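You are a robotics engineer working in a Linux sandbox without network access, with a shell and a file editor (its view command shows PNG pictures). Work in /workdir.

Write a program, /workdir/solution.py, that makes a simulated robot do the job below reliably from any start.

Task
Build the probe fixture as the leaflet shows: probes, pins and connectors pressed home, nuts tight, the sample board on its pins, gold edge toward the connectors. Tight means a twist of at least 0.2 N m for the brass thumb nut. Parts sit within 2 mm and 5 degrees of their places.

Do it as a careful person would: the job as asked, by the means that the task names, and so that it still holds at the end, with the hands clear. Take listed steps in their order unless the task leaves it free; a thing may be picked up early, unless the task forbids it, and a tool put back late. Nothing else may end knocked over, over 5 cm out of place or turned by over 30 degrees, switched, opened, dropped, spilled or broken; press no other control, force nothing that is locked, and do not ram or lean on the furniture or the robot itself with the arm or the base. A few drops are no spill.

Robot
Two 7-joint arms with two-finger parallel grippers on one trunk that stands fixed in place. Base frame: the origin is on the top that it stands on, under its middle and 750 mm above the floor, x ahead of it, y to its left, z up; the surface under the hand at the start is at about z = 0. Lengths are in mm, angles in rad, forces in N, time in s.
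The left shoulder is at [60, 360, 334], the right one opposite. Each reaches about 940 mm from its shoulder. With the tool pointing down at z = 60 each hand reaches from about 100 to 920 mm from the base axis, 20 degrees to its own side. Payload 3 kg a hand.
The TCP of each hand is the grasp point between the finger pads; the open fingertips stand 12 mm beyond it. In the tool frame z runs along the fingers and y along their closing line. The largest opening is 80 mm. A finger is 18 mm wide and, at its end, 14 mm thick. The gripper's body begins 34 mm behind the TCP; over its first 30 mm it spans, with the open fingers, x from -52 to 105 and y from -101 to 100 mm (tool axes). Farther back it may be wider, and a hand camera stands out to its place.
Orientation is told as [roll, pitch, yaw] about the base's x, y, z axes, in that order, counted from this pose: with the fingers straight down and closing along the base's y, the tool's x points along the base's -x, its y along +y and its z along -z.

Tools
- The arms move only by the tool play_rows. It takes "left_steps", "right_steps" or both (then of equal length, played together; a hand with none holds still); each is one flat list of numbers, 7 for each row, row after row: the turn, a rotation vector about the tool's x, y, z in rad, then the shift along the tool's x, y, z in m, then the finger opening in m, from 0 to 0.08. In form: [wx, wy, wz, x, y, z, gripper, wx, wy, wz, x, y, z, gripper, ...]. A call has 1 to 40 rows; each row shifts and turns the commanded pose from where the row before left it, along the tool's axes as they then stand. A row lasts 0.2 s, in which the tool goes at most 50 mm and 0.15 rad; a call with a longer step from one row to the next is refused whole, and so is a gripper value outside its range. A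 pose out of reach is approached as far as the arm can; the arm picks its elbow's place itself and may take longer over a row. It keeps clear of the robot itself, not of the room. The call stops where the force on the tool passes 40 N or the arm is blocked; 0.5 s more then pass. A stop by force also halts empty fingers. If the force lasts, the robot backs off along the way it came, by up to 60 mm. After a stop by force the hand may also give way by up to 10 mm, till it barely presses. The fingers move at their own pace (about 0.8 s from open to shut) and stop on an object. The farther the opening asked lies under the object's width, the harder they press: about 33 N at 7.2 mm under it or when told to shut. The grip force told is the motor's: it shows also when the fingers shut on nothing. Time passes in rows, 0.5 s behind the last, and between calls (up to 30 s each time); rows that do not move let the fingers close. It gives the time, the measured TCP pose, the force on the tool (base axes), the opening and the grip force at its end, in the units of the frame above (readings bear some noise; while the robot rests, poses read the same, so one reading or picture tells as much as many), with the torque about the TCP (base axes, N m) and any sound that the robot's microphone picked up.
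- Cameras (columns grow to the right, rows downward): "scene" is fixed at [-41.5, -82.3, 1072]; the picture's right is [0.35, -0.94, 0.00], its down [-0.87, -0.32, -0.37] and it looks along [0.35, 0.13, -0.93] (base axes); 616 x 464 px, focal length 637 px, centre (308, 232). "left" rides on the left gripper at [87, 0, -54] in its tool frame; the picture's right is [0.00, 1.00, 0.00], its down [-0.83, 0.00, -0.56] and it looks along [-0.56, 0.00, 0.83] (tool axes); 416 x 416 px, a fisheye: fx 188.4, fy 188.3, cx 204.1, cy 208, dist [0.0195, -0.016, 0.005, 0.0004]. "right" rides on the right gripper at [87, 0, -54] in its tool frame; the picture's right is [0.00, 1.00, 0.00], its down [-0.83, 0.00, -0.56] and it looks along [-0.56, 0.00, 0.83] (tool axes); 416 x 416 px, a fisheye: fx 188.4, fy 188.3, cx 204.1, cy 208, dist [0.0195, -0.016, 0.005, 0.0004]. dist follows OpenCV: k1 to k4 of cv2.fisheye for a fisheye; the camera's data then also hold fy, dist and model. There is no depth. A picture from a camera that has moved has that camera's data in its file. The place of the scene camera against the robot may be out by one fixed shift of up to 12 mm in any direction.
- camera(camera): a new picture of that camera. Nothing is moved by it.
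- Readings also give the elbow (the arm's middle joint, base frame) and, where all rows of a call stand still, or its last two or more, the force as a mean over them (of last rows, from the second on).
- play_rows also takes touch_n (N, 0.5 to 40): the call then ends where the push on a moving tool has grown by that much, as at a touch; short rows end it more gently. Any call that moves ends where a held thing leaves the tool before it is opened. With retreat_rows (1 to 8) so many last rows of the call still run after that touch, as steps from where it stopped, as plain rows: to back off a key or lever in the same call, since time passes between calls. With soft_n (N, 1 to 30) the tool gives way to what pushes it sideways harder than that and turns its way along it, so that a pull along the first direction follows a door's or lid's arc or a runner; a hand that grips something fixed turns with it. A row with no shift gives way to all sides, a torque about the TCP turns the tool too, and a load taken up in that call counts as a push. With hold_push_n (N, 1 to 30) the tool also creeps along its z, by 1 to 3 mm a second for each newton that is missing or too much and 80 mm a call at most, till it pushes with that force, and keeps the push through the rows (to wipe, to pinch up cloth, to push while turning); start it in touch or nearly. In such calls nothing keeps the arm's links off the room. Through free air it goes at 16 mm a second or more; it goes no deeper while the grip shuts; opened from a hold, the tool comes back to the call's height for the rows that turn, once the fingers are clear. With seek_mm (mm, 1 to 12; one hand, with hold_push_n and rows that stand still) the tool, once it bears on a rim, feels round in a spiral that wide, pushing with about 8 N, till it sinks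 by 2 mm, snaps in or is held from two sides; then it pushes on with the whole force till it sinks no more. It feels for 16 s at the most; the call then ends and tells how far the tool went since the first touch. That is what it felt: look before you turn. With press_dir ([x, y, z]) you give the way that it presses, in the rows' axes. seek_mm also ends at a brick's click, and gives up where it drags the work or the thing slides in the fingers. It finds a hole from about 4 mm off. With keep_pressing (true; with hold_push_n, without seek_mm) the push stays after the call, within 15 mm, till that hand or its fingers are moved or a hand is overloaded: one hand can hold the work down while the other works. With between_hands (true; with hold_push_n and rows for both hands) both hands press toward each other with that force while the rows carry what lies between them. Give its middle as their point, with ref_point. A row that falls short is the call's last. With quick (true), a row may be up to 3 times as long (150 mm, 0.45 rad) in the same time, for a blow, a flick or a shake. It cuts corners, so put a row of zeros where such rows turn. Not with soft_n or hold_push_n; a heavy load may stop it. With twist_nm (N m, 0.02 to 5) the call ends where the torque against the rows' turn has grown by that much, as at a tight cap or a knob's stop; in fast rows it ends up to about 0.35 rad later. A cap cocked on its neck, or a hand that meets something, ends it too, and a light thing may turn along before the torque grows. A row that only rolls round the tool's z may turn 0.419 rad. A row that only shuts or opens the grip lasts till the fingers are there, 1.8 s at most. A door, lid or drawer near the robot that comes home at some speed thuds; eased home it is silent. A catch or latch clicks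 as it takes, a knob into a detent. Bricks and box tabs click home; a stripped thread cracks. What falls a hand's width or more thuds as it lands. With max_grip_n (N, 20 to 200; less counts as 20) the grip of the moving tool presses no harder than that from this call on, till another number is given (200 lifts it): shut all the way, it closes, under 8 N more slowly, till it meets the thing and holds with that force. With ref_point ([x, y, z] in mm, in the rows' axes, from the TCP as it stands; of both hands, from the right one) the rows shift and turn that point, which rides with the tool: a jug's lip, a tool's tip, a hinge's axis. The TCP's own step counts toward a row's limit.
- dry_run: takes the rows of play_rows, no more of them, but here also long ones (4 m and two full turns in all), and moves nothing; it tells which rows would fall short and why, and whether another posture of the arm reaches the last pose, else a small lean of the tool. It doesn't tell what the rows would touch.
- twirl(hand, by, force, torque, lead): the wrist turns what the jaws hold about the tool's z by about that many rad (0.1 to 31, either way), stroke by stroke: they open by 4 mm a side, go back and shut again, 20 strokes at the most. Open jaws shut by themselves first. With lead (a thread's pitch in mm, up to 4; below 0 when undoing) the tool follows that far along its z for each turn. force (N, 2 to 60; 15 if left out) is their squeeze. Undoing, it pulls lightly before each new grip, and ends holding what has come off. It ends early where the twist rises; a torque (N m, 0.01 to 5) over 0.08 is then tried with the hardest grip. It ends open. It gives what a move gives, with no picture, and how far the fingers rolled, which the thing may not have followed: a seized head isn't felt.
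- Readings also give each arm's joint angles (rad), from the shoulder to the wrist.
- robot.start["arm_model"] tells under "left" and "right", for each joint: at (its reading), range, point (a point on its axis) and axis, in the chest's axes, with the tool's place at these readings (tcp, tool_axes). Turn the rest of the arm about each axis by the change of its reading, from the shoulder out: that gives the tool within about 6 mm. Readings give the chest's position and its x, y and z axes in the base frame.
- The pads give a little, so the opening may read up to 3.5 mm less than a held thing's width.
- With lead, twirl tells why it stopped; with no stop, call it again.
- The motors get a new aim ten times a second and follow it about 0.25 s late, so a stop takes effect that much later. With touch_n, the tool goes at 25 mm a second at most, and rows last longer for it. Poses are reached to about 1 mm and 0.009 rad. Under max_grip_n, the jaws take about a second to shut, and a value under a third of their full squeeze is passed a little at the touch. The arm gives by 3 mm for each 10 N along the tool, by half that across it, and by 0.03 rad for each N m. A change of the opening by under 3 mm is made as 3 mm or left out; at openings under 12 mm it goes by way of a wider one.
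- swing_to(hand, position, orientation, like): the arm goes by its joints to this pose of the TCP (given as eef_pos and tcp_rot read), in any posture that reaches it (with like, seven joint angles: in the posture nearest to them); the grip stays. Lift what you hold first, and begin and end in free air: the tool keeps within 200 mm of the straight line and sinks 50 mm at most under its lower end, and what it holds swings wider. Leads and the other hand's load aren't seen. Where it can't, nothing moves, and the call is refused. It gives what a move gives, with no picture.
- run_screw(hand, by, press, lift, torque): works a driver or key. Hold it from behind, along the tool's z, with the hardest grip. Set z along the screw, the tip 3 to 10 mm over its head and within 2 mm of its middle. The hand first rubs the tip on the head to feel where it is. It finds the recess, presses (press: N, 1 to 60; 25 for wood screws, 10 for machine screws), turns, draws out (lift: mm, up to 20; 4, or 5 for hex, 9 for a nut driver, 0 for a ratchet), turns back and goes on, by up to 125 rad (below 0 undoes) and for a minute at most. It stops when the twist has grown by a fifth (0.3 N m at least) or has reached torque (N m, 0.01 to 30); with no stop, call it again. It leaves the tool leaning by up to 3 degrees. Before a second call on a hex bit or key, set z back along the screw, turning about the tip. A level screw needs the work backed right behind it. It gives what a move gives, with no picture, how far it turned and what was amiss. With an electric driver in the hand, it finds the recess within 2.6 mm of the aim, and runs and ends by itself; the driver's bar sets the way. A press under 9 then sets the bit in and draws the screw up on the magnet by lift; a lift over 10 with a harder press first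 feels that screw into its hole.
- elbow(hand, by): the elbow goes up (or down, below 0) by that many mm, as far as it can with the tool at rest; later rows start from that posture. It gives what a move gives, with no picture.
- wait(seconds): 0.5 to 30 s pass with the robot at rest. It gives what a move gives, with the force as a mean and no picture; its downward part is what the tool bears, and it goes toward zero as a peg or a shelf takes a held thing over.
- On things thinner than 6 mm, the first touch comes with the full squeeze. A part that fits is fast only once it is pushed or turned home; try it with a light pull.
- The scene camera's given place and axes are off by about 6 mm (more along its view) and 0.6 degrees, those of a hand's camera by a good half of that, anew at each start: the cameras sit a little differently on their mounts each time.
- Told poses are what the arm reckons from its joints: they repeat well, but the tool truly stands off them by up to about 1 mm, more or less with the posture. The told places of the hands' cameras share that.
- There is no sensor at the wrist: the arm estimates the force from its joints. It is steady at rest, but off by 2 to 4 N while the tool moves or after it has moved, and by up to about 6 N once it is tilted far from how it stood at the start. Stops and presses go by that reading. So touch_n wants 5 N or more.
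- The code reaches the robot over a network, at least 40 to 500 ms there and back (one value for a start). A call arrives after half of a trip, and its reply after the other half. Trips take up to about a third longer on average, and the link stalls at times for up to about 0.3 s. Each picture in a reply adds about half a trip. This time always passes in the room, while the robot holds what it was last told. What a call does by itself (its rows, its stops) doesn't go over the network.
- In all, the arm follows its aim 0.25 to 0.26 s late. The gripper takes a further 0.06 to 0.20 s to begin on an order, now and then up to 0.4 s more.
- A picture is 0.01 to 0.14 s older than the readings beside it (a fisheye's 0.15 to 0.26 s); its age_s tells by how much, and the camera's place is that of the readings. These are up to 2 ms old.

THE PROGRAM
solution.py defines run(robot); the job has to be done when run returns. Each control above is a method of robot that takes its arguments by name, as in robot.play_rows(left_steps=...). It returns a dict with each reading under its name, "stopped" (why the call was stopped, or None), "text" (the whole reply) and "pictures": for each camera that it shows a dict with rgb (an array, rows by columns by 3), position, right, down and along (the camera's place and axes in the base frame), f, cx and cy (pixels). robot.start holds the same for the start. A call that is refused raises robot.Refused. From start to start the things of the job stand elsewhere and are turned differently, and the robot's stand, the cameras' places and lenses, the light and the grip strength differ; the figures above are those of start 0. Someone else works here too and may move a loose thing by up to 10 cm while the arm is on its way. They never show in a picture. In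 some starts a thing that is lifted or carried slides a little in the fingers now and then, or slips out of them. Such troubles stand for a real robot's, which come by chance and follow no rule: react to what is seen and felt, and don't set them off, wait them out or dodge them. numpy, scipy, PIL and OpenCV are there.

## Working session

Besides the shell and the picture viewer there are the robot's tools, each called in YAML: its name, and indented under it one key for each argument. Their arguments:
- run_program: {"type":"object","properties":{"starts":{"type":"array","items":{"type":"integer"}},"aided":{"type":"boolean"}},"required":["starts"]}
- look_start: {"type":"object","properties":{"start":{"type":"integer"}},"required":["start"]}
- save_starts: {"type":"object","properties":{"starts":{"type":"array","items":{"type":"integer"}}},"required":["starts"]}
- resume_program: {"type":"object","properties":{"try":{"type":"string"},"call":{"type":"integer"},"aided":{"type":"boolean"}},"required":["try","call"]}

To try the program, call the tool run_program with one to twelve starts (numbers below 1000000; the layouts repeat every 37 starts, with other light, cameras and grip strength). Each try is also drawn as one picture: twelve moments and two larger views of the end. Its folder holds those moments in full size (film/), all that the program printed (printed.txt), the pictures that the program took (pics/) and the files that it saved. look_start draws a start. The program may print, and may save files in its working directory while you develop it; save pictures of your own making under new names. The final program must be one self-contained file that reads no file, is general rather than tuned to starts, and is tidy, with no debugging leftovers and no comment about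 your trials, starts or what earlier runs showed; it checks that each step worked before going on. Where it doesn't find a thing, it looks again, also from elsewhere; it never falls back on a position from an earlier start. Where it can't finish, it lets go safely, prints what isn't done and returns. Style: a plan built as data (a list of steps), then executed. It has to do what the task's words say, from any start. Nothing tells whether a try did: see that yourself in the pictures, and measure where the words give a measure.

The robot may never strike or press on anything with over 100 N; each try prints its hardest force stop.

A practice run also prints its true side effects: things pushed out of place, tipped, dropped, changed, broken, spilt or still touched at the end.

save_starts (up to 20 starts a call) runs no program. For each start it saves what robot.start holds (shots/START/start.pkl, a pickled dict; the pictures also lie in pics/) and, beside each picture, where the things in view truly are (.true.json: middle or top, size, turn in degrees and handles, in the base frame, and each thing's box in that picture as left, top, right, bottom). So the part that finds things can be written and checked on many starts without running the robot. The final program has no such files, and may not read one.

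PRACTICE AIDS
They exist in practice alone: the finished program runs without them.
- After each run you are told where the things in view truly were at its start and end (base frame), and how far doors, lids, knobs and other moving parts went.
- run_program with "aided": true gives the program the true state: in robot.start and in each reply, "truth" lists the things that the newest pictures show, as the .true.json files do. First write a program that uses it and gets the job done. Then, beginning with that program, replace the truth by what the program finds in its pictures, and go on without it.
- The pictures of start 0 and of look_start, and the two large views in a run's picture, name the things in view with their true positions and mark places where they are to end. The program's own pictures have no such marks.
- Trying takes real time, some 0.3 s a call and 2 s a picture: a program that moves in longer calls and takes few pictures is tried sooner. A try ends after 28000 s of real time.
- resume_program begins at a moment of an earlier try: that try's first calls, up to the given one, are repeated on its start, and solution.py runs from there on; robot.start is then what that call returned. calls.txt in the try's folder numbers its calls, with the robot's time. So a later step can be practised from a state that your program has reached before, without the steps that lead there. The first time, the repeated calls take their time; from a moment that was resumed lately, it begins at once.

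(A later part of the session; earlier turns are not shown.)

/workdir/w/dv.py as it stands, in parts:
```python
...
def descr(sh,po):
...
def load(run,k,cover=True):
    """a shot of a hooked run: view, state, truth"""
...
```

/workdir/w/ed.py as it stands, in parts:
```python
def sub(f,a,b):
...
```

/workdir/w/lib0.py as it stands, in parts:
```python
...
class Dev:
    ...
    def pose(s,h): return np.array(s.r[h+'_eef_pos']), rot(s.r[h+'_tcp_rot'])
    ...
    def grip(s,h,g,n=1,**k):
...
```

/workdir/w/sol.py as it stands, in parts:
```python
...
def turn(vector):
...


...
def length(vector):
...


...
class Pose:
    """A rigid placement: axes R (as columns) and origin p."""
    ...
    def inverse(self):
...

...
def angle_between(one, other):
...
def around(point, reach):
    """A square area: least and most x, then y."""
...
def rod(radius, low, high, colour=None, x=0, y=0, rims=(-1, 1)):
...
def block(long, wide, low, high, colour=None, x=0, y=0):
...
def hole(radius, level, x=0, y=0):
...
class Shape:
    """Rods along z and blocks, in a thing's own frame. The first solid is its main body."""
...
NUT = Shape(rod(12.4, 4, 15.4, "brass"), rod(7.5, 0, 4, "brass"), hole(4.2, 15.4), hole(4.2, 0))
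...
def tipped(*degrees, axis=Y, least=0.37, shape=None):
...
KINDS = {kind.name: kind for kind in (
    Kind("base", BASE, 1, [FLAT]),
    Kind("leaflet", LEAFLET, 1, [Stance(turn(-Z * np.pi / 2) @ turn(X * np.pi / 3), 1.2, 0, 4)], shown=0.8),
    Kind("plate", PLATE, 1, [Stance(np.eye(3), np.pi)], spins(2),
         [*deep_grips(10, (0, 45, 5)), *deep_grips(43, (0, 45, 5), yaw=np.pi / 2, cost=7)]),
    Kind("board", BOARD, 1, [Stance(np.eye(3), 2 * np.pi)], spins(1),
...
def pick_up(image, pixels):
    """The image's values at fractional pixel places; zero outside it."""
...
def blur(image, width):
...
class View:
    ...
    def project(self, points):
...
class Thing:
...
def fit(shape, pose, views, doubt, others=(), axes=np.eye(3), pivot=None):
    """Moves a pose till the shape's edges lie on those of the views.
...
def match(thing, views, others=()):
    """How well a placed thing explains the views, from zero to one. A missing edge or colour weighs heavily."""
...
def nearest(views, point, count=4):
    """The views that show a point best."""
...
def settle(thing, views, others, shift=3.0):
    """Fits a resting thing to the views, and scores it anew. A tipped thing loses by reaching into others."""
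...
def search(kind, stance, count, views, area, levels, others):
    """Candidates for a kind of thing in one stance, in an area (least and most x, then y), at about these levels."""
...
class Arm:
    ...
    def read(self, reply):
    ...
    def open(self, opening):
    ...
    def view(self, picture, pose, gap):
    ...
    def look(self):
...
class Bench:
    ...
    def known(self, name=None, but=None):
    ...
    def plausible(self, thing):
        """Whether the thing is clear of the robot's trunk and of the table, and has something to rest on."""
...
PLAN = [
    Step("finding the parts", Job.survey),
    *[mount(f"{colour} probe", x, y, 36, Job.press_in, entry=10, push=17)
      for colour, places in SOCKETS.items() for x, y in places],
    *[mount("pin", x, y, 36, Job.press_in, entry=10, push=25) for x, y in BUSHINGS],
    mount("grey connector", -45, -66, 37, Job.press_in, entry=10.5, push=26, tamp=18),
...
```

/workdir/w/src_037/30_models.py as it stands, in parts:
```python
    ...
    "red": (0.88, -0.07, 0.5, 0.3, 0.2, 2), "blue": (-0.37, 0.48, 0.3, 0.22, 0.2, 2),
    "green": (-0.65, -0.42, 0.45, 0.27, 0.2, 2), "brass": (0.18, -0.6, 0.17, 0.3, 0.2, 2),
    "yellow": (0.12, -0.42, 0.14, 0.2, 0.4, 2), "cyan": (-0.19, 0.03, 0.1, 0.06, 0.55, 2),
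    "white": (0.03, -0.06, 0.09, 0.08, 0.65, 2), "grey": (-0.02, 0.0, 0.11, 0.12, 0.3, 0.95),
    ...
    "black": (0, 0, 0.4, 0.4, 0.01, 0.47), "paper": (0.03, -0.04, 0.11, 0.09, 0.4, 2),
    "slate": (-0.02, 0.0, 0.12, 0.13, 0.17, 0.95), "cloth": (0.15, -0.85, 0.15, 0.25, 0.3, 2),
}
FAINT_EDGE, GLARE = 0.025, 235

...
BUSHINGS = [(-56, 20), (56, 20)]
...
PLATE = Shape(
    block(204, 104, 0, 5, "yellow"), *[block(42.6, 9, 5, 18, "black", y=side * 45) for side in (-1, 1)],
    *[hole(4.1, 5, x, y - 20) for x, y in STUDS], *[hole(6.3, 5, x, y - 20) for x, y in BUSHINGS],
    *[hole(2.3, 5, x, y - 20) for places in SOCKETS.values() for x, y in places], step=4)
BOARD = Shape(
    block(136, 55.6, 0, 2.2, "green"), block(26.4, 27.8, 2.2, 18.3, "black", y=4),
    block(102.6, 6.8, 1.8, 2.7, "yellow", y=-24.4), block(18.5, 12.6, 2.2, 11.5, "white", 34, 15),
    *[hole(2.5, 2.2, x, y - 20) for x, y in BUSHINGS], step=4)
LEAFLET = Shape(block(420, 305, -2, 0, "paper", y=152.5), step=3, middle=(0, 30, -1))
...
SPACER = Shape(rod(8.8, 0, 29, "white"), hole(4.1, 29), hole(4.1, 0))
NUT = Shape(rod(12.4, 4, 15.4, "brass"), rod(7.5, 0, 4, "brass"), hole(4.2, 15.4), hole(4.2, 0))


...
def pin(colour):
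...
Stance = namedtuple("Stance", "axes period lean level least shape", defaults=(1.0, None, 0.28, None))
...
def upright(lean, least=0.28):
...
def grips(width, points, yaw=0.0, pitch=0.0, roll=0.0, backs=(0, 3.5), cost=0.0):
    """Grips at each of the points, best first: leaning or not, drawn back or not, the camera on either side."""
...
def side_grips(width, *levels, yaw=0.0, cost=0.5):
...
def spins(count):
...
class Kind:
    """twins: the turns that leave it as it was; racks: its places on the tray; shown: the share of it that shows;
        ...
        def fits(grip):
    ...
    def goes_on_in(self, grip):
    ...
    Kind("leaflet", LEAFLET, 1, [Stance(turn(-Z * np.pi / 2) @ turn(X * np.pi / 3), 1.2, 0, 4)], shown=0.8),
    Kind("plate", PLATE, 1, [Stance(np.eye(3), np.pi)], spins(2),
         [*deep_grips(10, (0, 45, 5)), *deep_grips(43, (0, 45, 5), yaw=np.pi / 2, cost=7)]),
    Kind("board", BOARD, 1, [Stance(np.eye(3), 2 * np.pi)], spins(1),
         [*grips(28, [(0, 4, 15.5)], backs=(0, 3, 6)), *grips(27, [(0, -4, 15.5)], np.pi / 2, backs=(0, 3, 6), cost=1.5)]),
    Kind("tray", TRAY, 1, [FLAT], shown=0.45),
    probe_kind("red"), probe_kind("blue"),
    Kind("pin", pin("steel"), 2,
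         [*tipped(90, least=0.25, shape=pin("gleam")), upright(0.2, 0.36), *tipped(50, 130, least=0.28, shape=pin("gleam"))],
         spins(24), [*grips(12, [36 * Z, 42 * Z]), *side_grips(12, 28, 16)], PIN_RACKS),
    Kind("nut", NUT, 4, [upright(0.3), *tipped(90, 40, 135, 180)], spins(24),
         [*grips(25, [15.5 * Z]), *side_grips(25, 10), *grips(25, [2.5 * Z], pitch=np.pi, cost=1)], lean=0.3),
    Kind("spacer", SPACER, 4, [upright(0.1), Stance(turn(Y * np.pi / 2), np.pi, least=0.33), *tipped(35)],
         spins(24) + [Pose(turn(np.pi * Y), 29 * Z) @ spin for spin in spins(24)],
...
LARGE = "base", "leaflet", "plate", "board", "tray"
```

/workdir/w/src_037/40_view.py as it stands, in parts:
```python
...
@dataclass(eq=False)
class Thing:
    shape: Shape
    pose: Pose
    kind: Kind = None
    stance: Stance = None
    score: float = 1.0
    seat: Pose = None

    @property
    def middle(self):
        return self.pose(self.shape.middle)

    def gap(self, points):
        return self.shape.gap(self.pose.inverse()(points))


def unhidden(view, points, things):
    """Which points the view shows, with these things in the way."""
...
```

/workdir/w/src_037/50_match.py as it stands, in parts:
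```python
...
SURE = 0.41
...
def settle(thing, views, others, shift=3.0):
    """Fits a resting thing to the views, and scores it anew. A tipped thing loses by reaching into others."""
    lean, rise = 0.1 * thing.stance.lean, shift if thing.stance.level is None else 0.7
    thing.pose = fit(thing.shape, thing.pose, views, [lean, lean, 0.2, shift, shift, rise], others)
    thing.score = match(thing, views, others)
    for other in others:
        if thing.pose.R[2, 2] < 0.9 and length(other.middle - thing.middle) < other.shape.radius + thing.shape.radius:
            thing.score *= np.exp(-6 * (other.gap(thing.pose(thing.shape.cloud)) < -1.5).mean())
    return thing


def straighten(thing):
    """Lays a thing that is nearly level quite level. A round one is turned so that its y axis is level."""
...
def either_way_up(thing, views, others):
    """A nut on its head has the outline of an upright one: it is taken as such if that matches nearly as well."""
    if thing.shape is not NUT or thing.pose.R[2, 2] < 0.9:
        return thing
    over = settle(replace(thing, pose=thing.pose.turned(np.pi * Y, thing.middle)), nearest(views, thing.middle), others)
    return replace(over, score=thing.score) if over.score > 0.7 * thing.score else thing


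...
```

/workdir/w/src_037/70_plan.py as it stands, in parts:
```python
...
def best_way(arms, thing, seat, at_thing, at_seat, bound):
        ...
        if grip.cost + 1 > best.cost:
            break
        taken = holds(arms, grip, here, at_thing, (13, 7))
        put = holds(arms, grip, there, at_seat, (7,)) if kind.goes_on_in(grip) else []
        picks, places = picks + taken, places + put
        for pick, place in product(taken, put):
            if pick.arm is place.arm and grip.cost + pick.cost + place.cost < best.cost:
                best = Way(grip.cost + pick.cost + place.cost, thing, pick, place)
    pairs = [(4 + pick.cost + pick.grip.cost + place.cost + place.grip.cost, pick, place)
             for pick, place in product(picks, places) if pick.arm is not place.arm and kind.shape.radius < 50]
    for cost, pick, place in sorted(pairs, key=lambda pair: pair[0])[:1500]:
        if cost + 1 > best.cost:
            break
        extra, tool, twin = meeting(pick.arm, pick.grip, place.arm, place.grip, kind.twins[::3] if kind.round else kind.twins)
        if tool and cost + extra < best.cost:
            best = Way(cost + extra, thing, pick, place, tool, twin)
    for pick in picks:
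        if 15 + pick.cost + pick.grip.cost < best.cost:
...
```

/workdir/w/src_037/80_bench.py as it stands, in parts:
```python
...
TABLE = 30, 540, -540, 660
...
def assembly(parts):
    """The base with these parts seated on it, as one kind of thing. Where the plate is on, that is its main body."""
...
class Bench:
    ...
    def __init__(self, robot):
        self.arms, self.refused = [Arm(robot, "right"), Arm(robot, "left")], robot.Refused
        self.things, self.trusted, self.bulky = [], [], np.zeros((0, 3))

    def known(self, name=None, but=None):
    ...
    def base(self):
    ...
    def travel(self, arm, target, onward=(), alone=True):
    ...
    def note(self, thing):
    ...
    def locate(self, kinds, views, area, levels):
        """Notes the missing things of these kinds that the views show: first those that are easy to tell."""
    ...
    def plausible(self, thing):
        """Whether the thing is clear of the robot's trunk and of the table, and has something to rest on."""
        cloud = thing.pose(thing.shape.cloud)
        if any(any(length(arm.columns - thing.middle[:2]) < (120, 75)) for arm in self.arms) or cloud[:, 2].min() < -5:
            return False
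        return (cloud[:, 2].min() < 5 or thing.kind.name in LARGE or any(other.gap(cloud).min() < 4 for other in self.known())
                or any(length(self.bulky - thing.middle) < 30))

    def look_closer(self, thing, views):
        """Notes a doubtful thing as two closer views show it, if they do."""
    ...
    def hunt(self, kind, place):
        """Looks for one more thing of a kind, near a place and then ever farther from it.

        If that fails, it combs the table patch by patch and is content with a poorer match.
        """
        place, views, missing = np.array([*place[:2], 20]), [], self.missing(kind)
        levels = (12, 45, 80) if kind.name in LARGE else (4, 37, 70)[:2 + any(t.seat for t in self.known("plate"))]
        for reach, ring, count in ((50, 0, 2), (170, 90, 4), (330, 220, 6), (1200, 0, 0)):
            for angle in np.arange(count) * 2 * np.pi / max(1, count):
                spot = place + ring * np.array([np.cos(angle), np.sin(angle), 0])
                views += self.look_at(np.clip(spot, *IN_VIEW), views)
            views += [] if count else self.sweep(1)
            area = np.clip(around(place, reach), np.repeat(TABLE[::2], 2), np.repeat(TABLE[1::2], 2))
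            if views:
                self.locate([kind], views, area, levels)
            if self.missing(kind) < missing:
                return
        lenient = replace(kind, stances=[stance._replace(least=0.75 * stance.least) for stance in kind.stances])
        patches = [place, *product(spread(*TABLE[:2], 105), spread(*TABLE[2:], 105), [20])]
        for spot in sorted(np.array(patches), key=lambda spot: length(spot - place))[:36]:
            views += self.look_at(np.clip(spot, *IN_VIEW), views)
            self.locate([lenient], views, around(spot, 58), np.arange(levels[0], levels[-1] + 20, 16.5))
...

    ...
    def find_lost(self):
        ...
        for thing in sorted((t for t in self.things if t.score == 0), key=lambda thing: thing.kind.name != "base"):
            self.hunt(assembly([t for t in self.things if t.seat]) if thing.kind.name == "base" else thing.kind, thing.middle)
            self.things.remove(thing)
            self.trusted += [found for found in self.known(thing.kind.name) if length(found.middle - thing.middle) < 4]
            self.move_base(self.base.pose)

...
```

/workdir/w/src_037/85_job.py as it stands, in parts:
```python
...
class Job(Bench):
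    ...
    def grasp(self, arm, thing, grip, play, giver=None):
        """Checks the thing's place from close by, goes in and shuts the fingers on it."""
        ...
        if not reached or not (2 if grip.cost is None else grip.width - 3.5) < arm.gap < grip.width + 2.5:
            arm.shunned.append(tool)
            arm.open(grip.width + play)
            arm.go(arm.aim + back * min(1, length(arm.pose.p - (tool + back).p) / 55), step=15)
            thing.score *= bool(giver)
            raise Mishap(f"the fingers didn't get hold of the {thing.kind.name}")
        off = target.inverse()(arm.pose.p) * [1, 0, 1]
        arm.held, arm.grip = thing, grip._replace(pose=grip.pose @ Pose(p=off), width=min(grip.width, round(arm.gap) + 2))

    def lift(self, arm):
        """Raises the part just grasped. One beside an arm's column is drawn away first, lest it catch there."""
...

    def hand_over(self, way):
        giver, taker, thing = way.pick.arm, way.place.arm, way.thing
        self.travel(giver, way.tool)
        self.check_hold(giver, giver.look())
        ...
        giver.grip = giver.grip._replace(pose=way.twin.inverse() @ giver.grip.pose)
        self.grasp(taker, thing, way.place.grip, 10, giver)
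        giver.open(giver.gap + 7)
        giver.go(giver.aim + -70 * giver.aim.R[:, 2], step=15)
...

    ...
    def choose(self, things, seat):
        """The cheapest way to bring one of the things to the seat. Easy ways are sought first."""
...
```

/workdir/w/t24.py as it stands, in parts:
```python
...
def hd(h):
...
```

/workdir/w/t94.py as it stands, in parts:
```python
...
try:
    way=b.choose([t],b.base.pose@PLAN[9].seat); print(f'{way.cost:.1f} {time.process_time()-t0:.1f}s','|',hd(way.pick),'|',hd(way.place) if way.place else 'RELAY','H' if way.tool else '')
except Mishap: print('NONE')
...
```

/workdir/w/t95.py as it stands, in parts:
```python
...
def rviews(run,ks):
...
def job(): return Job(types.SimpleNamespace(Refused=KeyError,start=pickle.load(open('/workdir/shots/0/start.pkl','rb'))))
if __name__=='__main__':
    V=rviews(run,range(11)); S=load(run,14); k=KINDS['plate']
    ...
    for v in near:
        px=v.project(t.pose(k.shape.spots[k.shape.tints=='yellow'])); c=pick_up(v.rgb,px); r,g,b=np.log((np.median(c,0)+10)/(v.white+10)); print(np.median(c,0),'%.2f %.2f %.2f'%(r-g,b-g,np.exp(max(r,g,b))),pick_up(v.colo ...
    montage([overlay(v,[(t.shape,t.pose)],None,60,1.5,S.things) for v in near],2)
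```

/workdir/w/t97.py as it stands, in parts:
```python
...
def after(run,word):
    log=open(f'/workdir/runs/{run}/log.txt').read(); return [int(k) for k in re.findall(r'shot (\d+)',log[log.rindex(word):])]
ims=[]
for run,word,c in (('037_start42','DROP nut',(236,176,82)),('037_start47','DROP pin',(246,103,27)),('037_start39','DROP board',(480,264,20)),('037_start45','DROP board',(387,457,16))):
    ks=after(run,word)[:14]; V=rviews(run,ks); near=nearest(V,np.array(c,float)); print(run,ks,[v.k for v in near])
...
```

View /workdir/w/m.png

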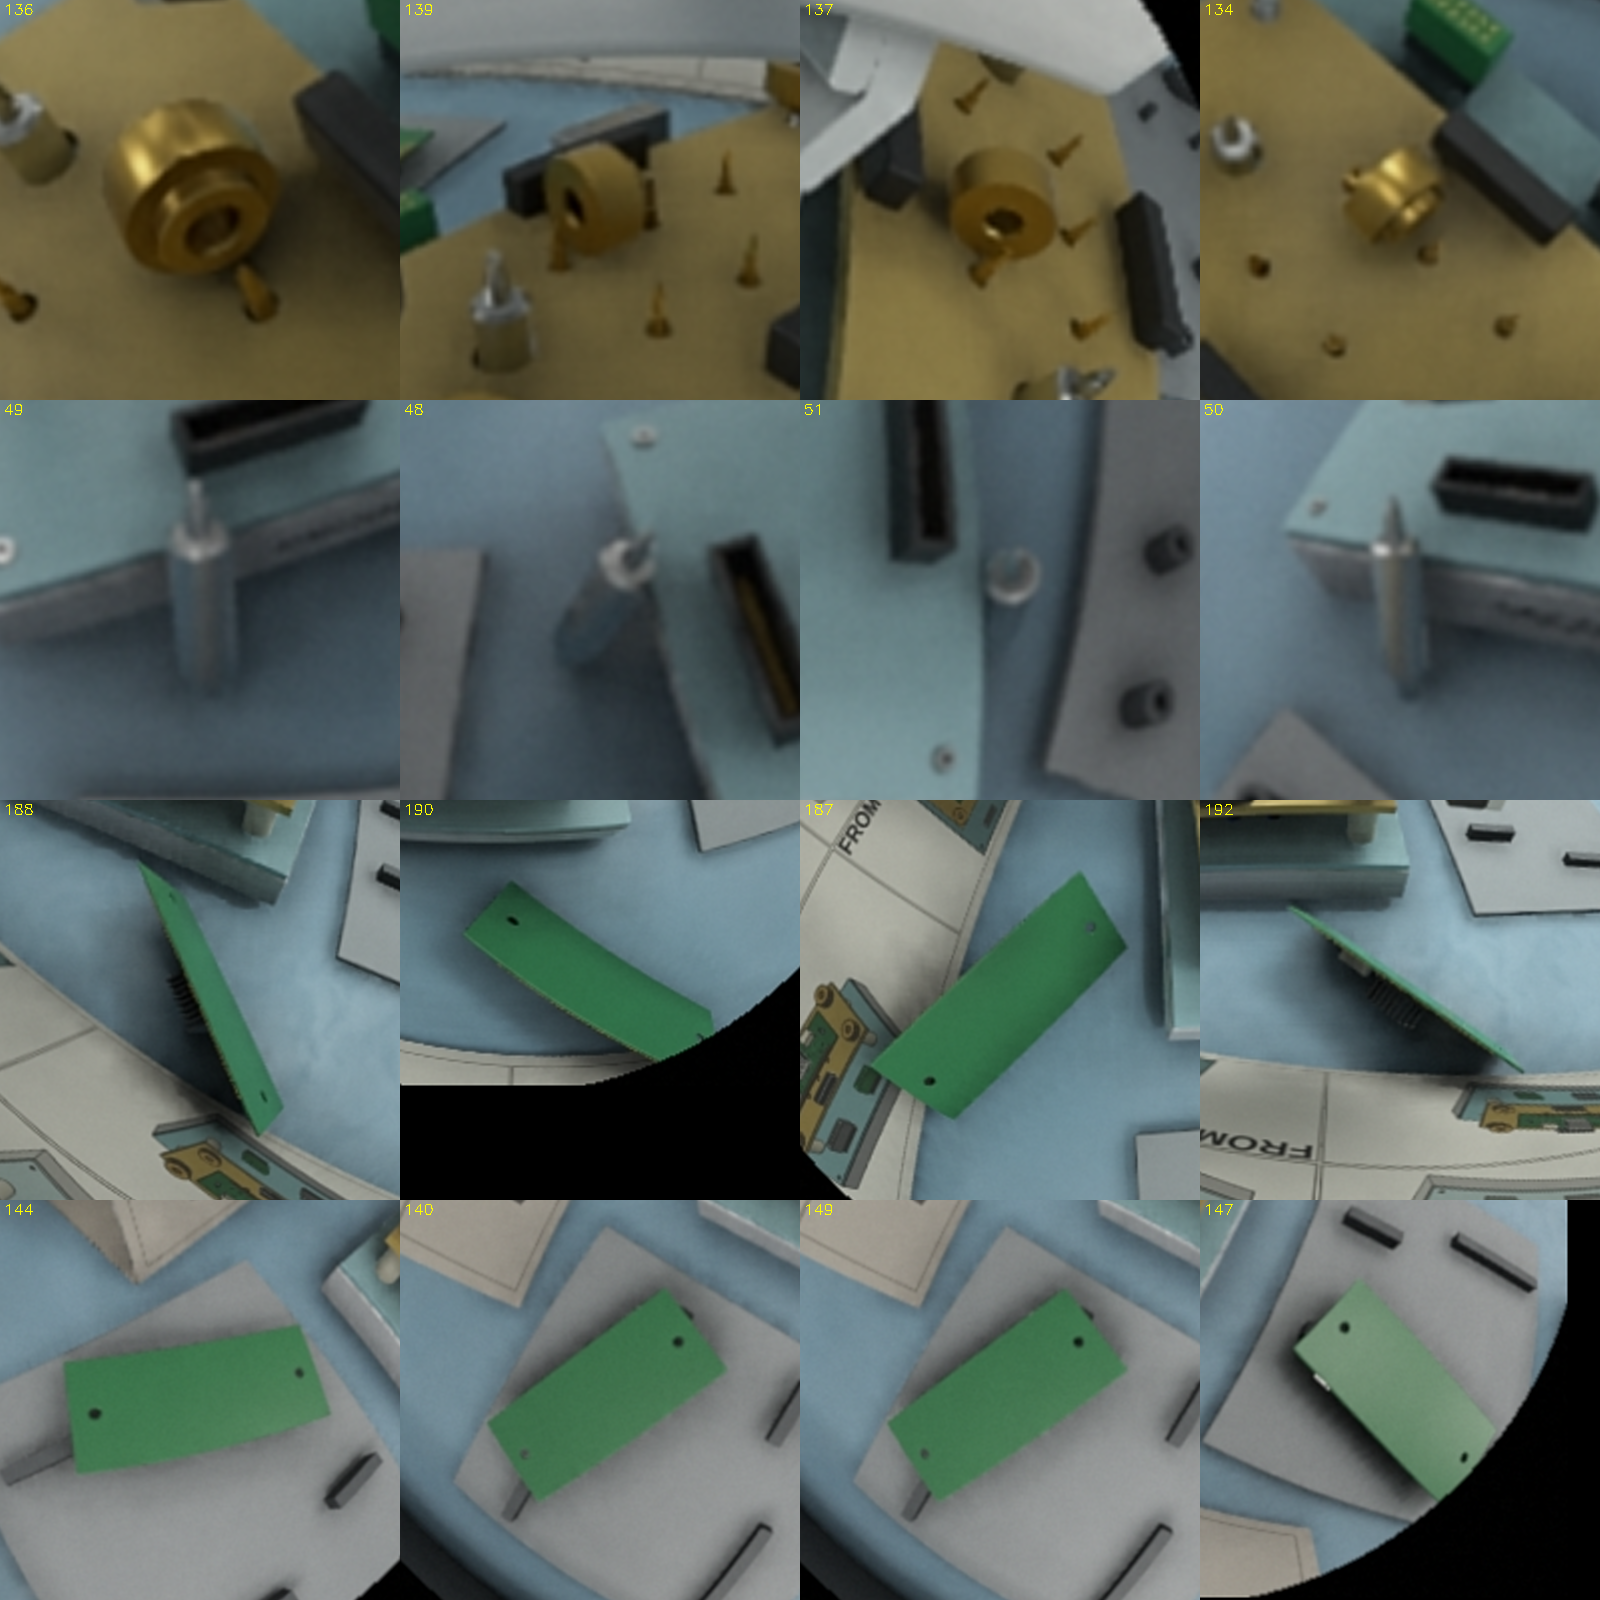

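```bash
cd /workdir/w; grep -H "^WAY.* board" ../runs/0[23]*/log.txt | awk '$2>7' | cut -c9-170; cat > t98.py <<'EOF'
from t95 import *
import re
def after(run,word):
    log=open(f'/workdir/runs/{run}/log.txt').read(); return [int(k) for k in re.findall(r'shot (\d+)',log[log.rindex(word):])]
def world(run,k):
    j=job(); j.things=load(run,k).things; j.look_closer=lambda t,v:print('   closer',t.kind.name,'%.2f'%t.score,descr(t.shape,t.pose)); return j
if __name__=='__main__':
  run='037_start42'; ks=after(run,'DROP nut')[:6]; V=rviews(run,ks); j=world(run,ks[0]); k=KINDS['nut']; c=np.array([236,176,82.]); near=nearest(V,c); out=[]
  for yaw in range(0,360,20):
    R=turn(np.radians(yaw)*Z)@turn(np.pi/2*Y); t=Thing(NUT,Pose(R,c-R@(0,0,7.7)),k,k.stances[1]); settle(t,near,j.known()); settle(t,near,j.known()); out.append(t)
  t=max(out,key=lambda t:t.score); print('%.2f'%t.score,descr(NUT,t.pose),j.plausible(t),['%.2f'%match(t,[v],j.known()) for v in near])
  for reach in (25,58,170):
    t0=time.process_time(); r=search(k,k.stances[1],1,V,around((215,190) if reach>25 else c,reach),(4,37,70),j.known()); print(reach,[('%.2f'%t.score,descr(t.shape,t.pose)) for t in sorted(r,key=lambda t:-t.score)[:2]],time.process_time()-t0)
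  v=near[0]; 
  for nm,p in (('nut',c),('plate',c+(25,-10,-13))):
    for v in near:
      r,g,b=np.log((pick_up(blur(v.rgb,2),v.project(p))+10)/(v.white+10)); print(nm,'%.2f %.2f %.2f'%(r-g,b-g,np.exp(max(r,g,b))),end=' | ')
  print()
  run='037_start47'; ks=after(run,'DROP pin')[:6]; V=rviews(run,ks); j=world(run,ks[0]); k=KINDS['pin']; c=np.array([246,103,27.]); near=nearest(V,c); out=[]
  for sh in (k.shape,k.stances[0].shape):
    out=[]
    for yaw in range(0,360,20):
      R=turn(np.radians(yaw)*Z)@turn(.5*Y); t=Thing(sh,Pose(R,c-R@(0,0,29)),k,k.stances[0]); settle(t,near,j.known()); settle(t,near,j.known()); out.append(t)
    t=max(out,key=lambda t:t.score); print('%.2f'%t.score,descr(sh,t.pose),j.plausible(t),['%.2f'%match(t,[v],j.known()) for v in near])
    for a in (25,50):
      t0=time.process_time(); r=search(k,tipped(a,shape=sh)[0],1,V,around((240,136),58),(4,37),j.known()); print(a,[('%.2f'%t.score,descr(t.shape,t.pose)) for t in sorted(r,key=lambda t:-t.score)[:2]],time.process_time()-t0)
EOF
OMP_NUM_THREADS=1 timeout 300 python3 t98.py
```

```text
026_start12/log.txt:WAY 8.1 board (264.1,311.7,29.0) t0.0 y-9.1 | r c5.7 g1.5 w28 t15 z38 play13 | r c0.8 g1.5 w28 t15 z102 play7 
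026_start6/log.txt:WAY 7.7 board (334.8,403.0,28.6) t0.0 y0.0 | l c5.9 g0.0 w28 t0 z35 play13 | l c1.8 g0.0 w28 t0 z99 play7 
027_start2/log.txt:WAY 13.9 board (298.7,359.1,28.4) t0.0 y3.0 | r c10.4 g3.0 w27 t0 z41 play13 | r c0.5 g3.0 w27 t0 z105 play7 
027_start5/log.txt:WAY 19.6 board (285.4,376.5,29.0) t0.0 y7.4 | l c1.5 g3.1 w28 t30 z41 play13 | RELAY 
031_start38/log.txt:WAY 10.4 board (292.6,348.0,28.9) t0.0 y-2.5 | r c6.9 g3.0 w27 t0 z41 play13 | r c0.6 g3.0 w27 t0 z105 play7 
031_start41/log.txt:WAY 12.0 board (319.7,349.8,28.0) t0.0 y-3.1 | r c10.2 g0.8 w28 t0 z37 play13 | r c1.0 g0.8 w28 t0 z102 play7 
031_start50/log.txt:WAY 16.8 board (325.7,378.6,28.9) t0.0 y-4.4 | l c9.3 g5.4 w27 t45 z40 play13 | l c2.1 g5.4 w27 t45 z103 play7 
031_start50/log.txt:WAY 17.6 board (325.7,378.6,28.9) t0.0 y-4.4 | l c1.1 g1.5 w28 t15 z38 play13 | RELAY 
031_start50/log.txt:WAY 8.8 board (360.5,414.9,23.5) t17.4 y-26.9 | l c1.1 g3.0 w27 t2 z34 play13 | l c4.7 g3.0 w27 t15 z102 play7 
032_start16/log.txt:WAY 11.7 board (320.2,382.6,28.5) t0.0 y-1.5 | l c4.4 g5.4 w27 t45 z39 play13 | l c2.0 g5.4 w27 t45 z104 play7 
032_start19/log.txt:WAY 7.6 board (319.2,398.1,28.3) t0.0 y-6.7 | l c2.2 g3.8 w27 t30 z37 play13 | l c1.6 g3.8 w27 t30 z102 play7 
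032_start25/log.txt:WAY 10.5 board (327.0,378.9,28.2) t0.0 y-4.6 | l c5.3 g3.8 w27 t30 z37 play13 | l c1.4 g3.8 w27 t30 z102 play7 
033_start32/log.txt:WAY 10.3 board (335.6,354.2,28.3) t0.0 y0.2 | l c2.0 g3.9 w28 t45 z39 play13 | l c4.4 g3.9 w28 t45 z103 play7 
033_start33/log.txt:WAY 7.8 board (295.5,411.2,27.7) t0.0 y6.4 | l c3.5 g3.1 w28 t30 z39 play13 | l c1.3 g3.1 w28 t30 z104 play7 
033_start34/log.txt:WAY 12.0 board (290.2,371.9,28.2) t0.0 y-8.0 | l c4.7 g5.4 w27 t45 z39 play13 | l c1.9 g5.4 w27 t45 z103 play7 
033_start35/log.txt:WAY 7.6 board (260.8,355.9,28.8) t0.0 y-6.7 | l c3.2 g3.1 w28 t30 z40 play13 | l c1.3 g3.1 w28 t30 z104 play7 
034_start30/log.txt:WAY 12.9 board (281.1,398.4,28.2) t0.0 y-2.3 | l c5.5 g5.4 w27 t45 z39 play13 | l c2.0 g5.4 w27 t45 z103 play7 
034_start31/log.txt:WAY 20.8 board (261.6,368.6,27.4) t0.0 y-9.6 | r c20.3 g0.0 w28 t0 z34 play13 | r c0.5 g0.0 w28 t0 z99 play7 
034_start31/log.txt:WAY 23.3 board (261.6,368.6,27.4) t0.0 y-9.6 | l c18.7 g3.1 w28 t30 z39 play13 | l c1.6 g3.1 w28 t30 z104 play7 
034_start49/log.txt:WAY 8.6 board (264.2,311.6,28.3) t0.0 y-9.0 | r c6.0 g1.5 w28 t15 z38 play13 | r c1.1 g1.5 w28 t15 z102 play7 
034_start54/log.txt:WAY 9.7 board (326.5,359.0,28.1) t0.0 y4.0 | l c2.2 g5.4 w27 t45 z39 play13 | l c2.2 g5.4 w27 t45 z103 play7 
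034_start73/log.txt:WAY 13.0 board (283.0,371.7,28.4) t0.0 y4.3 | l c1.7 g3.9 w28 t45 z39 play13 | l c7.4 g3.9 w28 t45 z103 play7 
037_start39/log.txt:WAY 27.3 board (298.7,359.1,28.0) t0.0 y3.1 | l c24.4 g2.3 w28 t15 z40 play13 | l c0.6 g2.3 w28 t15 z105 play7 
037_start42/log.txt:WAY 19.3 board (286.6,376.4,28.5) t0.0 y7.6 | l c1.2 g3.1 w28 t30 z40 play13 | RELAY 
037_start60/log.txt:WAY 7.3 board (328.6,217.0,12.7) t10.5 y2.3 | r c0.2 g3.0 w27 t4 z21 play13 | r c4.1 g3.0 w27 t15 z102 play7 
0.31 (236.0,175.8,83.2) tilt 93 yaw -58 True ['0.21', '0.42', '0.26', '0.43']
25 [('0.31', '(235.9,175.8,83.2) tilt 92 yaw 54'), ('0.31', '(236.3,175.6,83.6) tilt 93 yaw 28')] 2.668350608000001
58 [('0.16', '(258.8,180.6,81.2) tilt 79 yaw 54'), ('0.16', '(260.1,182.0,84.9) tilt 106 yaw 81')] 2.4627262169999984
170 [('0.20', '(290.6,93.9,81.6) tilt 89 yaw -103'), ('0.14', '(296.4,90.9,84.1) tilt 97 yaw -99')] 1.5468986240000007
nut 0.27 -0.96 0.46 | nut 0.22 -0.77 0.50 | nut 0.30 -1.11 0.55 | nut 0.18 -0.64 0.85 | plate 0.13 -0.48 0.61 | plate 0.12 -0.43 0.65 | plate 0.14 -0.48 0.66 | plate 0.12 -0.43 0.73 | 
0.43 (246.2,102.5,25.0) tilt 28 yaw 97 True ['0.41', '0.50', '0.21', '0.45']
25 [('0.43', '(246.3,102.4,25.1) tilt 28 yaw 107'), ('0.29', '(241.4,106.0,25.6) tilt 21 yaw 66')] 2.561005187000001
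50 [('0.26', '(280.1,118.8,19.3) tilt 67 yaw 35'), ('0.25', '(301.8,125.3,30.8) tilt 51 yaw -148')] 2.7184818980000003
0.17 (246.3,102.5,25.5) tilt 28 yaw 106 True ['0.17', '0.14', '0.14', '0.12']
25 [('0.17', '(246.5,102.3,26.0) tilt 27 yaw 91'), ('0.16', '(246.4,102.4,25.3) tilt 28 yaw 146')] 2.023099389000002
50 [('0.16', '(246.3,102.3,25.3) tilt 29 yaw 114'), ('0.13', '(255.4,110.2,52.1) tilt 39 yaw -5')] 2.0970890530000013
```

```bash
cd /workdir/w; cat > e.py <<'EOF'
from ed import sub
M='30_models.py'
sub(M,'''"brass": (0.18, -0.6, 0.17, 0.3, 0.2, 2),
''','''"brass": (0.2, -0.68, 0.19, 0.39, 0.2, 2),
''')
sub(M,'''    "slate": (-0.02, 0.0, 0.12, 0.13, 0.17, 0.95), "cloth": (0.15, -0.85, 0.15, 0.25, 0.3, 2),
''','''    "slate": (-0.02, 0.0, 0.12, 0.13, 0.17, 0.95), "cloth": (0.15, -0.85, 0.15, 0.25, 0.3, 2),
    "gold": (0.25, -0.92, 0.22, 0.38, 0.2, 2), "dull": (0, 0, 0.3, 0.3, 0.01, 0.95),
''')
sub(M,'''block(42.6, 9, 5, 18, "black", y=side * 45)''','''block(42.6, 9, 5, 18, "dull", y=side * 45)''')
sub(M,'''    *[hole(2.5, 2.2, x, y - 20) for x, y in BUSHINGS], step=4)''','''    *[hole(2.5, level, x, y - 20) for x, y in BUSHINGS for level in (0, 2.2)], step=4)''')
sub(M,'''NUT = Shape(rod(12.4, 4, 15.4, "brass"), rod(7.5, 0, 4, "brass"), hole(4.2, 15.4), hole(4.2, 0))
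''','''NUT, NUT_ON_PLATE = (Shape(rod(12.4, 4, 15.4, colour), rod(7.5, 0, 4, colour), hole(4.2, 15.4), hole(4.2, 0))
                     for colour in ("brass", "gold"))
''')
sub(M,'''    Kind("plate", PLATE, 1, [Stance(np.eye(3), np.pi)], spins(2),
''','''    Kind("plate", PLATE, 1, [Stance(np.eye(3), np.pi, least=0.2), *tipped(13, 28, axis=X, least=0.2), *tipped(12, least=0.2)],
         spins(2),
''')
sub(M,'''    Kind("board", BOARD, 1, [Stance(np.eye(3), 2 * np.pi)], spins(1),
         [*grips(28, [(0, 4, 15.5)], backs=(0, 3, 6)), *grips(27, [(0, -4, 15.5)], np.pi / 2, backs=(0, 3, 6), cost=1.5)]),
''','''    Kind("board", BOARD, 1,
         [Stance(np.eye(3), 2 * np.pi), *tipped(180, -122, 140, 30, -30, axis=X), *tipped(20, -20, 163, -163)], spins(1),
         [*grips(28, [(0, 4, 15.5)], backs=(0, 3, 6)), *grips(27, [(0, -4, 15.5)], np.pi / 2, backs=(0, 3, 6), cost=1.5),
          *grips(56, [(x, 0, 4) for x in (-42, 42)], backs=[0], cost=18),
          *grips(56, [(x, 0, -2) for x in (-42, 42, 0)], pitch=np.pi, backs=[0], cost=2),
          *grips(27, [(0, -4, 13)], np.pi / 2, np.pi / 2, backs=(0, 3), cost=4)]),
''')
sub(M,'''         [*tipped(90, least=0.25, shape=pin("gleam")), upright(0.2, 0.36), *tipped(50, 130, least=0.28, shape=pin("gleam"))],
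''','''         [*tipped(90, least=0.25, shape=pin("gleam")), upright(0.2, 0.36), *tipped(50, 130, least=0.28, shape=pin("gleam")),
          *tipped(27, 153)],
''')
sub(M,'''    Kind("nut", NUT, 4, [upright(0.3), *tipped(90, 40, 135, 180)], spins(24),
         [*grips(25, [15.5 * Z]), *side_grips(25, 10), *grips(25, [2.5 * Z], pitch=np.pi, cost=1)], lean=0.3),
''','''    Kind("nut", NUT, 4, [upright(0.3), *tipped(90, 40, 135, 180), *tipped(0, 90, 30, 150, least=0.33, shape=NUT_ON_PLATE)],
         spins(24), [*grips(25, [15.5 * Z]), *side_grips(25, 10), *grips(25, [2.5 * Z], pitch=np.pi, cost=1)], lean=0.3),
''')
F='50_match.py'
sub(F,'''    if thing.shape is not NUT or thing.pose.R[2, 2] < 0.9:''','''    if thing.kind.name != "nut" or thing.pose.R[2, 2] < 0.9:''')
sub(F,'''    """Fits a resting thing to the views, and scores it anew. A tipped thing loses by reaching into others."""
''','''    """Fits a resting thing to the views, and scores it anew.

    A tipped thing loses by reaching into others, and any thing by standing before a known one of its kind in every view.
    """
''')
sub(F,'''            thing.score *= np.exp(-6 * (other.gap(thing.pose(thing.shape.cloud)) < -1.5).mean())
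''','''            thing.score *= np.exp(-6 * (other.gap(thing.pose(thing.shape.cloud)) < -1.5).mean())
    alike = [other for other in others if other.kind.name == thing.kind.name]
    if alike and not any(unhidden(view, 2 * thing.middle[None] - view.eye.p, alike)[0] for view in views):
        thing.score *= 0.5
''')
sub('40_view.py','''class Thing:
    shape: Shape
''','''class Thing:
    """seat: its pose in the base's frame once it is put on; lost_at: where it was lost, while its find is in doubt."""
    shape: Shape
''')
sub('40_view.py','''    seat: Pose = None
''','''    seat: Pose = None
    lost_at: np.ndarray = None
''')
B='80_bench.py'
sub(B,'''        self.things, self.trusted, self.bulky = [], [], np.zeros((0, 3))
''','''        self.things, self.trusted, self.missed, self.bulky = [], [], [], np.zeros((0, 3))
''')
sub(B,'''        """Whether the thing is clear of the robot's trunk and of the table, and has something to rest on."""
        cloud = thing.pose(thing.shape.cloud)
''','''        """Whether the thing is clear of the robot's trunk and of the table, and has something to rest on.

        Nor is it believed where the fingers have shut on nothing: once if it matches poorly, else twice.
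        """
        if sum(length(place - thing.middle) < 7 for place in self.missed) > (thing.score >= SURE):
            return False
        cloud = thing.pose(thing.shape.cloud)
''')
sub(B,'''        lenient = replace(kind, stances=[stance._replace(least=0.75 * stance.least) for stance in kind.stances])
''','''        stances = [*kind.stances, *[one._replace(axes=turn(0.4 * Y) @ one.axes, period=2 * np.pi) for one in kind.stances]]
        lenient = replace(kind, stances=[one._replace(least=0.8 * one.least) for one in stances if kind.grips])
''')
sub(B,'''            self.hunt(assembly([t for t in self.things if t.seat]) if thing.kind.name == "base" else thing.kind, thing.middle)
            self.things.remove(thing)
''','''            place = thing.middle if thing.lost_at is None else thing.lost_at
            self.hunt(assembly([t for t in self.things if t.seat]) if thing.kind.name == "base" else thing.kind, place)
            self.things[-1].lost_at = place if self.things[-1].score < SURE else None
            self.things.remove(thing)
''')
J='85_job.py'
sub(J,'''            arm.shunned.append(tool)
            arm.open(grip.width + play)
''','''            arm.shunned.append(tool)
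            self.missed += [thing.middle] * (arm.gap < 2)
            arm.open(grip.width + play)
''')
sub(J,'''        arm.held, arm.grip = thing, grip._replace(pose=grip.pose @ Pose(p=off), width=min(grip.width, round(arm.gap) + 2))
''','''        arm.held, arm.grip = thing, grip._replace(pose=grip.pose @ Pose(p=off), width=min(grip.width, round(arm.gap) + 2))
        thing.lost_at = None
''')
P='70_plan.py'
sub(P,'''if pick.arm is not place.arm and kind.shape.radius < 50]''','''if pick.arm is not place.arm and may_pass(pick)]''')
sub(P,'''    pairs = [(4 + pick.cost''','''
    def may_pass(pick):
        return kind.name not in LARGE or not (kind.goes_on_in(pick.grip) and pick.grip.pose.R[2, 2] < -0.6)

    pairs = [(4 + pick.cost''')
EOF
python3 e.py; grep -n "LARGE" src/30_models.py; python3 build.py; python3 - <<'EOF'
from dv import *
k=KINDS['board']
from collections import Counter
print(Counter((g.width,tuple(g.pose.R[:,2].round(1))) for g in k.grips))
print([ (s.axes[2].round(2)) for s in k.stances])
EOF
```

```text
187:LARGE = "base", "leaflet", "plate", "board", "tray"
Counter({(28, (np.float64(0.0), np.float64(0.0), np.float64(-1.0))): 6, (27, (np.float64(0.0), np.float64(0.0), np.float64(-1.0))): 6, (56, (np.float64(-0.0), np.float64(0.0), np.float64(1.0))): 6, (56, (np.float64(0.3), np.float64(0.0), np.float64(1.0))): 6, (56, (np.float64(-0.3), np.float64(0.0), np.float64(1.0))): 6, (56, (np.float64(0.5), np.float64(0.0), np.float64(0.9))): 5, (56, (np.float64(-0.5), np.float64(0.0), np.float64(0.9))): 5, (28, (np.float64(-0.3), np.float64(0.0), np.float64(-1.0))): 4, (28, (np.float64(0.3), np.float64(0.0), np.float64(-1.0))): 4, (27, (np.float64(-0.0), np.float64(-0.3), np.float64(-1.0))): 4, (27, (np.float64(0.0), np.float64(0.3), np.float64(-1.0))): 4,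 (27, (np.float64(-0.0), np.float64(-0.5), np.float64(-0.9))): 4, (27, (np.float64(0.0), np.float64(0.5), np.float64(-0.9))): 4, (56, (np.float64(0.0), np.float64(0.0), np.float64(-1.0))): 4, (56, (np.float64(-0.3), np.float64(0.0), np.float64(-1.0))): 4, (56, (np.float64(0.3), np.float64(0.0), np.float64(-1.0))): 4, (56, (np.float64(0.7), np.float64(0.0), np.float64(0.7))): 3, (56, (np.float64(-0.7), np.float64(0.0), np.float64(0.7))): 3, (56, (np.float64(-0.5), np.float64(0.0), np.float64(-0.9))): 3, (56, (np.float64(0.5), np.float64(0.0), np.float64(-0.9))): 3, (28, (np.float64(-0.5), np.float64(0.0), np.float64(-0.9))): 2, (28, (np.float64(0.5), np.float64(0.0), np.float64(-0.9))): 2, (28, (np.float64(-0.7), np.float64(0.0), np.float64(-0.7))): 2, (28, (np.float64(0.7), np.float64(0.0), np.float64(-0.7))): 2, (27, (np.float64(-0.0), np.float64(-0.7), np.float64(-0.7))): 2, (27, (np.float64(0.0), np.float64(0.7), np.float64(-0.7))): 2, (56, (np.float64(0.7), np.float64(0.0), np.float64(-0.7))): 2, (56, (np.float64(-0.7), np.float64(0.0), np.float64(-0.7))): 2})
[array([0., 0., 1.]), array([ 0.,  0., -1.]), array([ 0.  , -0.85, -0.53]), array([ 0.  ,  0.64, -0.77]), array([0.  , 0.5 , 0.87]), array([ 0.  , -0.5 ,  0.87]), array([-0.34,  0.  ,  0.94]), array([0.34, 0.  , 0.94]), array([-0.29,  0.  , -0.96]), array([ 0.29,  0.  , -0.96])]
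```

```bash
cd /workdir/w; cat > e.py <<'EOF'
from ed import sub
sub('30_models.py','''*grips(27, [(0, -4, 13)], np.pi / 2, np.pi / 2, backs=(0, 3), cost=4)''','''*grips(27, [(0, -2, 13.5)], -np.pi / 2, np.pi / 2, backs=(0, 3), cost=4)''')
sub('80_bench.py',''' for one in stances if kind.grips])''',''' for one in stances])''')
P='70_plan.py'
sub(P,'''
    def may_pass(pick):
        return kind.name not in LARGE or not (kind.goes_on_in(pick.grip) and pick.grip.pose.R[2, 2] < -0.6)

''','''    givers = [pick for pick in picks if kind.name not in LARGE or pick.grip.pose.R[2, 2] > -0.6]
''')
sub(P,'''product(picks, places) if pick.arm is not place.arm and may_pass(pick)]''','''product(givers, places) if pick.arm is not place.arm]''')
sub('85_job.py','''    def hand_over(self, way):
        giver, taker, thing = way.pick.arm, way.place.arm, way.thing
''','''    def tell_ends(self, giver, taker, grip):
        """Looks at the face of a board that was seen only from behind, where its ends are alike. Tells the grip that fits."""
        board = giver.held
        tool = board.pose @ grip.pose
        self.travel(taker, tool + -55 * tool.R[:, 2], alone=False)
        views = [taker.look()]
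        poses = [fit(BOARD, board.pose @ spin, views, [0.02] * 3 + [2] * 3) for spin in spins(2)]
        board.pose = max(poses, key=lambda pose: match(replace(board, pose=pose), views))
        giver.grip = giver.grip._replace(pose=board.pose.inverse() @ giver.pose)
        return min(board.kind.grips, key=lambda one: angle_between(board.pose @ one.pose, tool) + abs(one.cost - grip.cost) / 20)

    def hand_over(self, way):
        giver, taker, thing = way.pick.arm, way.place.arm, way.thing
''')
sub('85_job.py','''        self.grasp(taker, thing, way.place.grip, 10, giver)
''','''        grip = self.tell_ends(giver, taker, way.place.grip) if thing.shape is BOARD else way.place.grip
        self.grasp(taker, thing, grip, 10, giver)
''')
EOF
python3 e.py; python3 build.py; cat > t99.py <<'EOF'
from t98 import *
from t24 import hd
cases={'nut':('037_start42','DROP nut',(173,215)),'pin':('037_start47','DROP pin',(240,136)),'b1':('037_start39','DROP board',(424,216)),'b2':('037_start45','DROP board',(351,289))}
for key in sys.argv[1:]:
    run,word,place=cases[key]; ks=after(run,word)[:12]; V=rviews(run,ks); j=world(run,ks[0]); k=KINDS[word[5:]]; keep=list(j.things)
    j.look_closer=lambda t,v:(print('   closer',t.kind.name,'%.2f'%t.score,descr(t.shape,t.pose)),t.score>.3 and j.note(t))
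    levels = (12, 45, 80) if k.name in LARGE else (4, 37, 70)[:2 + any(t.seat for t in j.known("plate"))]
    for n,reach in ((2,50),(6,170),(12,330)):
        t0=time.process_time(); j.things=list(keep)
        j.locate([k],V[:n],np.clip(around(place, reach), np.repeat(TABLE[::2], 2), np.repeat(TABLE[1::2], 2)),levels)
        new=j.things[len(keep):]; print(key,n,[(round(t.score,2),descr(t.shape,t.pose)) for t in new],'%.0fs'%(time.process_time()-t0),flush=True)
        if new:
            t0=time.process_time(); seat=j.base.pose@[s for s in PLAN if s.part==k.name][-2 if k.name=='nut' else -1].seat
            try: way=j.choose(new,seat); print(f'{way.cost:.1f} {time.process_time()-t0:.1f}s','|',hd(way.pick),'|',hd(way.place) if way.place else 'RELAY','H' if way.tool else '')
            except Mishap: print('NONE',time.process_time()-t0)
            break
EOF
export OMP_NUM_THREADS=1; (timeout 280 python3 t99.py nut pin > /tmp/a.txt 2>&1 &) ; timeout 280 python3 t99.py b2 b1; sleep 5; cat /tmp/a.txt
```

```text
b2 2 [] 0s
b2 6 [(np.float64(0.52), '(387.3,456.6,16.8) tilt 178 yaw -112')] 6s
12.0 6.7s | l c1.0 g3.5 w56 t15 z28 | r c0.5 g0.0 w28 t0 z99 H
b1 2 [(np.float64(0.67), '(479.7,262.4,20.3) tilt 121 yaw -131')] 2s
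NONE 0.3111130150000001
nut 2 [] 11s
```

```bash
cd /workdir/w; export OMP_NUM_THREADS=1; cat > t100.py <<'EOF'
from t98 import *
from t24 import hd
run='037_start39'; j=world(run,190); k=KINDS['board']; j.things=[t for t in j.things if t.score>0]; keep=list(j.things); seat=j.base.pose@PLAN[20].seat
print(len(k.grips),[ (g.pose.R[:,2].round(1),g.pose.p.round()) for g in k.grips if abs(g.pose.R[1,2])>.75 and abs(g.pose.R[2,2])<.6][:12])
for deg,ax in ((-122,X),(138,X),(180,X),(165,Y),(30,X)):
  for xy,yaw in (((480,262),49),((420,330),20),((300,380),0),((180,120),90),((440,100),90),((300,-250),130)):
    R=turn(np.radians(yaw)*Z)@turn(np.radians(deg)*ax); po=Pose(R,(*xy,0)); po=po+-po(BOARD.cloud)[:,2].min()*Z
    t=Thing(BOARD,po,k,k.stances[0],.6); j.things=keep+[t]; t0=time.process_time()
    try: way=j.choose([t],seat); print(deg,xy,f'{way.cost:.1f} {time.process_time()-t0:.1f}s','|',hd(way.pick),'|',hd(way.place) if way.place else 'RELAY','H' if way.tool else '',flush=True)
    except Mishap: print(deg,xy,'NONE %.1f'%(time.process_time()-t0))
EOF
timeout 280 python3 t100.py; cat /tmp/a.txt
```

```text
106 [(array([-0.,  1., -0.]), array([ 0., -5., 14.])), (array([-0.,  1., -0.]), array([ 0., -5., 14.]))]
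-122 (480, 262) NONE 0.4
-122 (420, 330) 21.0 0.9s | l c1.3 g4.8 w27 t32 z22 | RELAY 
-122 (300, 380) 40.2 0.9s | l c20.4 g4.8 w27 t32 z22 | RELAY 
-122 (180, 120) 21.1 1.0s | r c1.3 g4.8 w27 t32 z22 | RELAY 
-122 (440, 100) NONE 0.6
-122 (300, -250) NONE 0.3
138 (480, 262) NONE 0.9
138 (420, 330) NONE 0.4
138 (300, 380) NONE 0.4
138 (180, 120) NONE 0.4
138 (440, 100) NONE 2.1
138 (300, -250) NONE 0.3
180 (480, 262) NONE 0.8
180 (420, 330) 11.7 4.1s | l c0.1 g2.7 w56 t0 z20 | r c0.5 g0.0 w28 t0 z99 H
180 (300, 380) 13.0 1.8s | l c0.7 g3.5 w56 t15 z20 | r c0.5 g0.0 w28 t0 z99 H
180 (180, 120) NONE 0.9
180 (440, 100) NONE 1.6
180 (300, -250) 11.1 4.6s | l c0.6 g2.0 w56 t0 z20 | r c0.5 g0.0 w28 t0 z99 H
165 (480, 262) NONE 0.9
165 (420, 330) 10.5 1.6s | l c0.1 g2.8 w56 t0 z35 | r c0.5 g0.0 w28 t0 z99 H
165 (300, 380) 11.0 0.3s | l c0.7 g3.6 w56 t15 z35 | r c0.5 g0.0 w28 t0 z99 H
165 (180, 120) 16.6 1.3s | r c4.9 g2.8 w56 t0 z35 | l c0.5 g0.0 w28 t0 z99 H
165 (440, 100) NONE 1.2
165 (300, -250) 11.2 6.6s | l c0.9 g2.8 w56 t0 z35 | r c0.5 g0.0 w28 t0 z99 H
30 (480, 262) 10.1 0.3s | l c2.8 g5.4 w27 t15 z31 | l c2.0 g5.4 w27 t45 z103 
30 (420, 330) 6.9 0.5s | r c6.4 g0.0 w28 t30 z29 | r c0.5 g0.0 w28 t0 z99 
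30 (300, 380) NONE 1.1
30 (180, 120) 5.8 0.7s | r c0.3 g3.8 w27 t0 z28 | r c1.6 g3.8 w27 t30 z102 
30 (440, 100) 5.1 0.3s | l c3.1 g1.5 w27 t30 z25 | l c0.5 g1.5 w27 t0 z99 
30 (300, -250) 3.1 0.1s | r c1.2 g1.5 w27 t30 z25 | r c0.5 g1.5 w27 t0 z99 
nut 2 [] 11s
nut 6 [(np.float64(0.45), '(236.0,175.8,83.1) tilt 90 yaw 158')] 15s
20.1 10.9s | r c3.1 g0.0SNATCH w17 t1 z98 | RELAY 
pin 2 [(np.float64(0.46), '(246.4,102.5,25.0) tilt 28 yaw 101')] 7s
```

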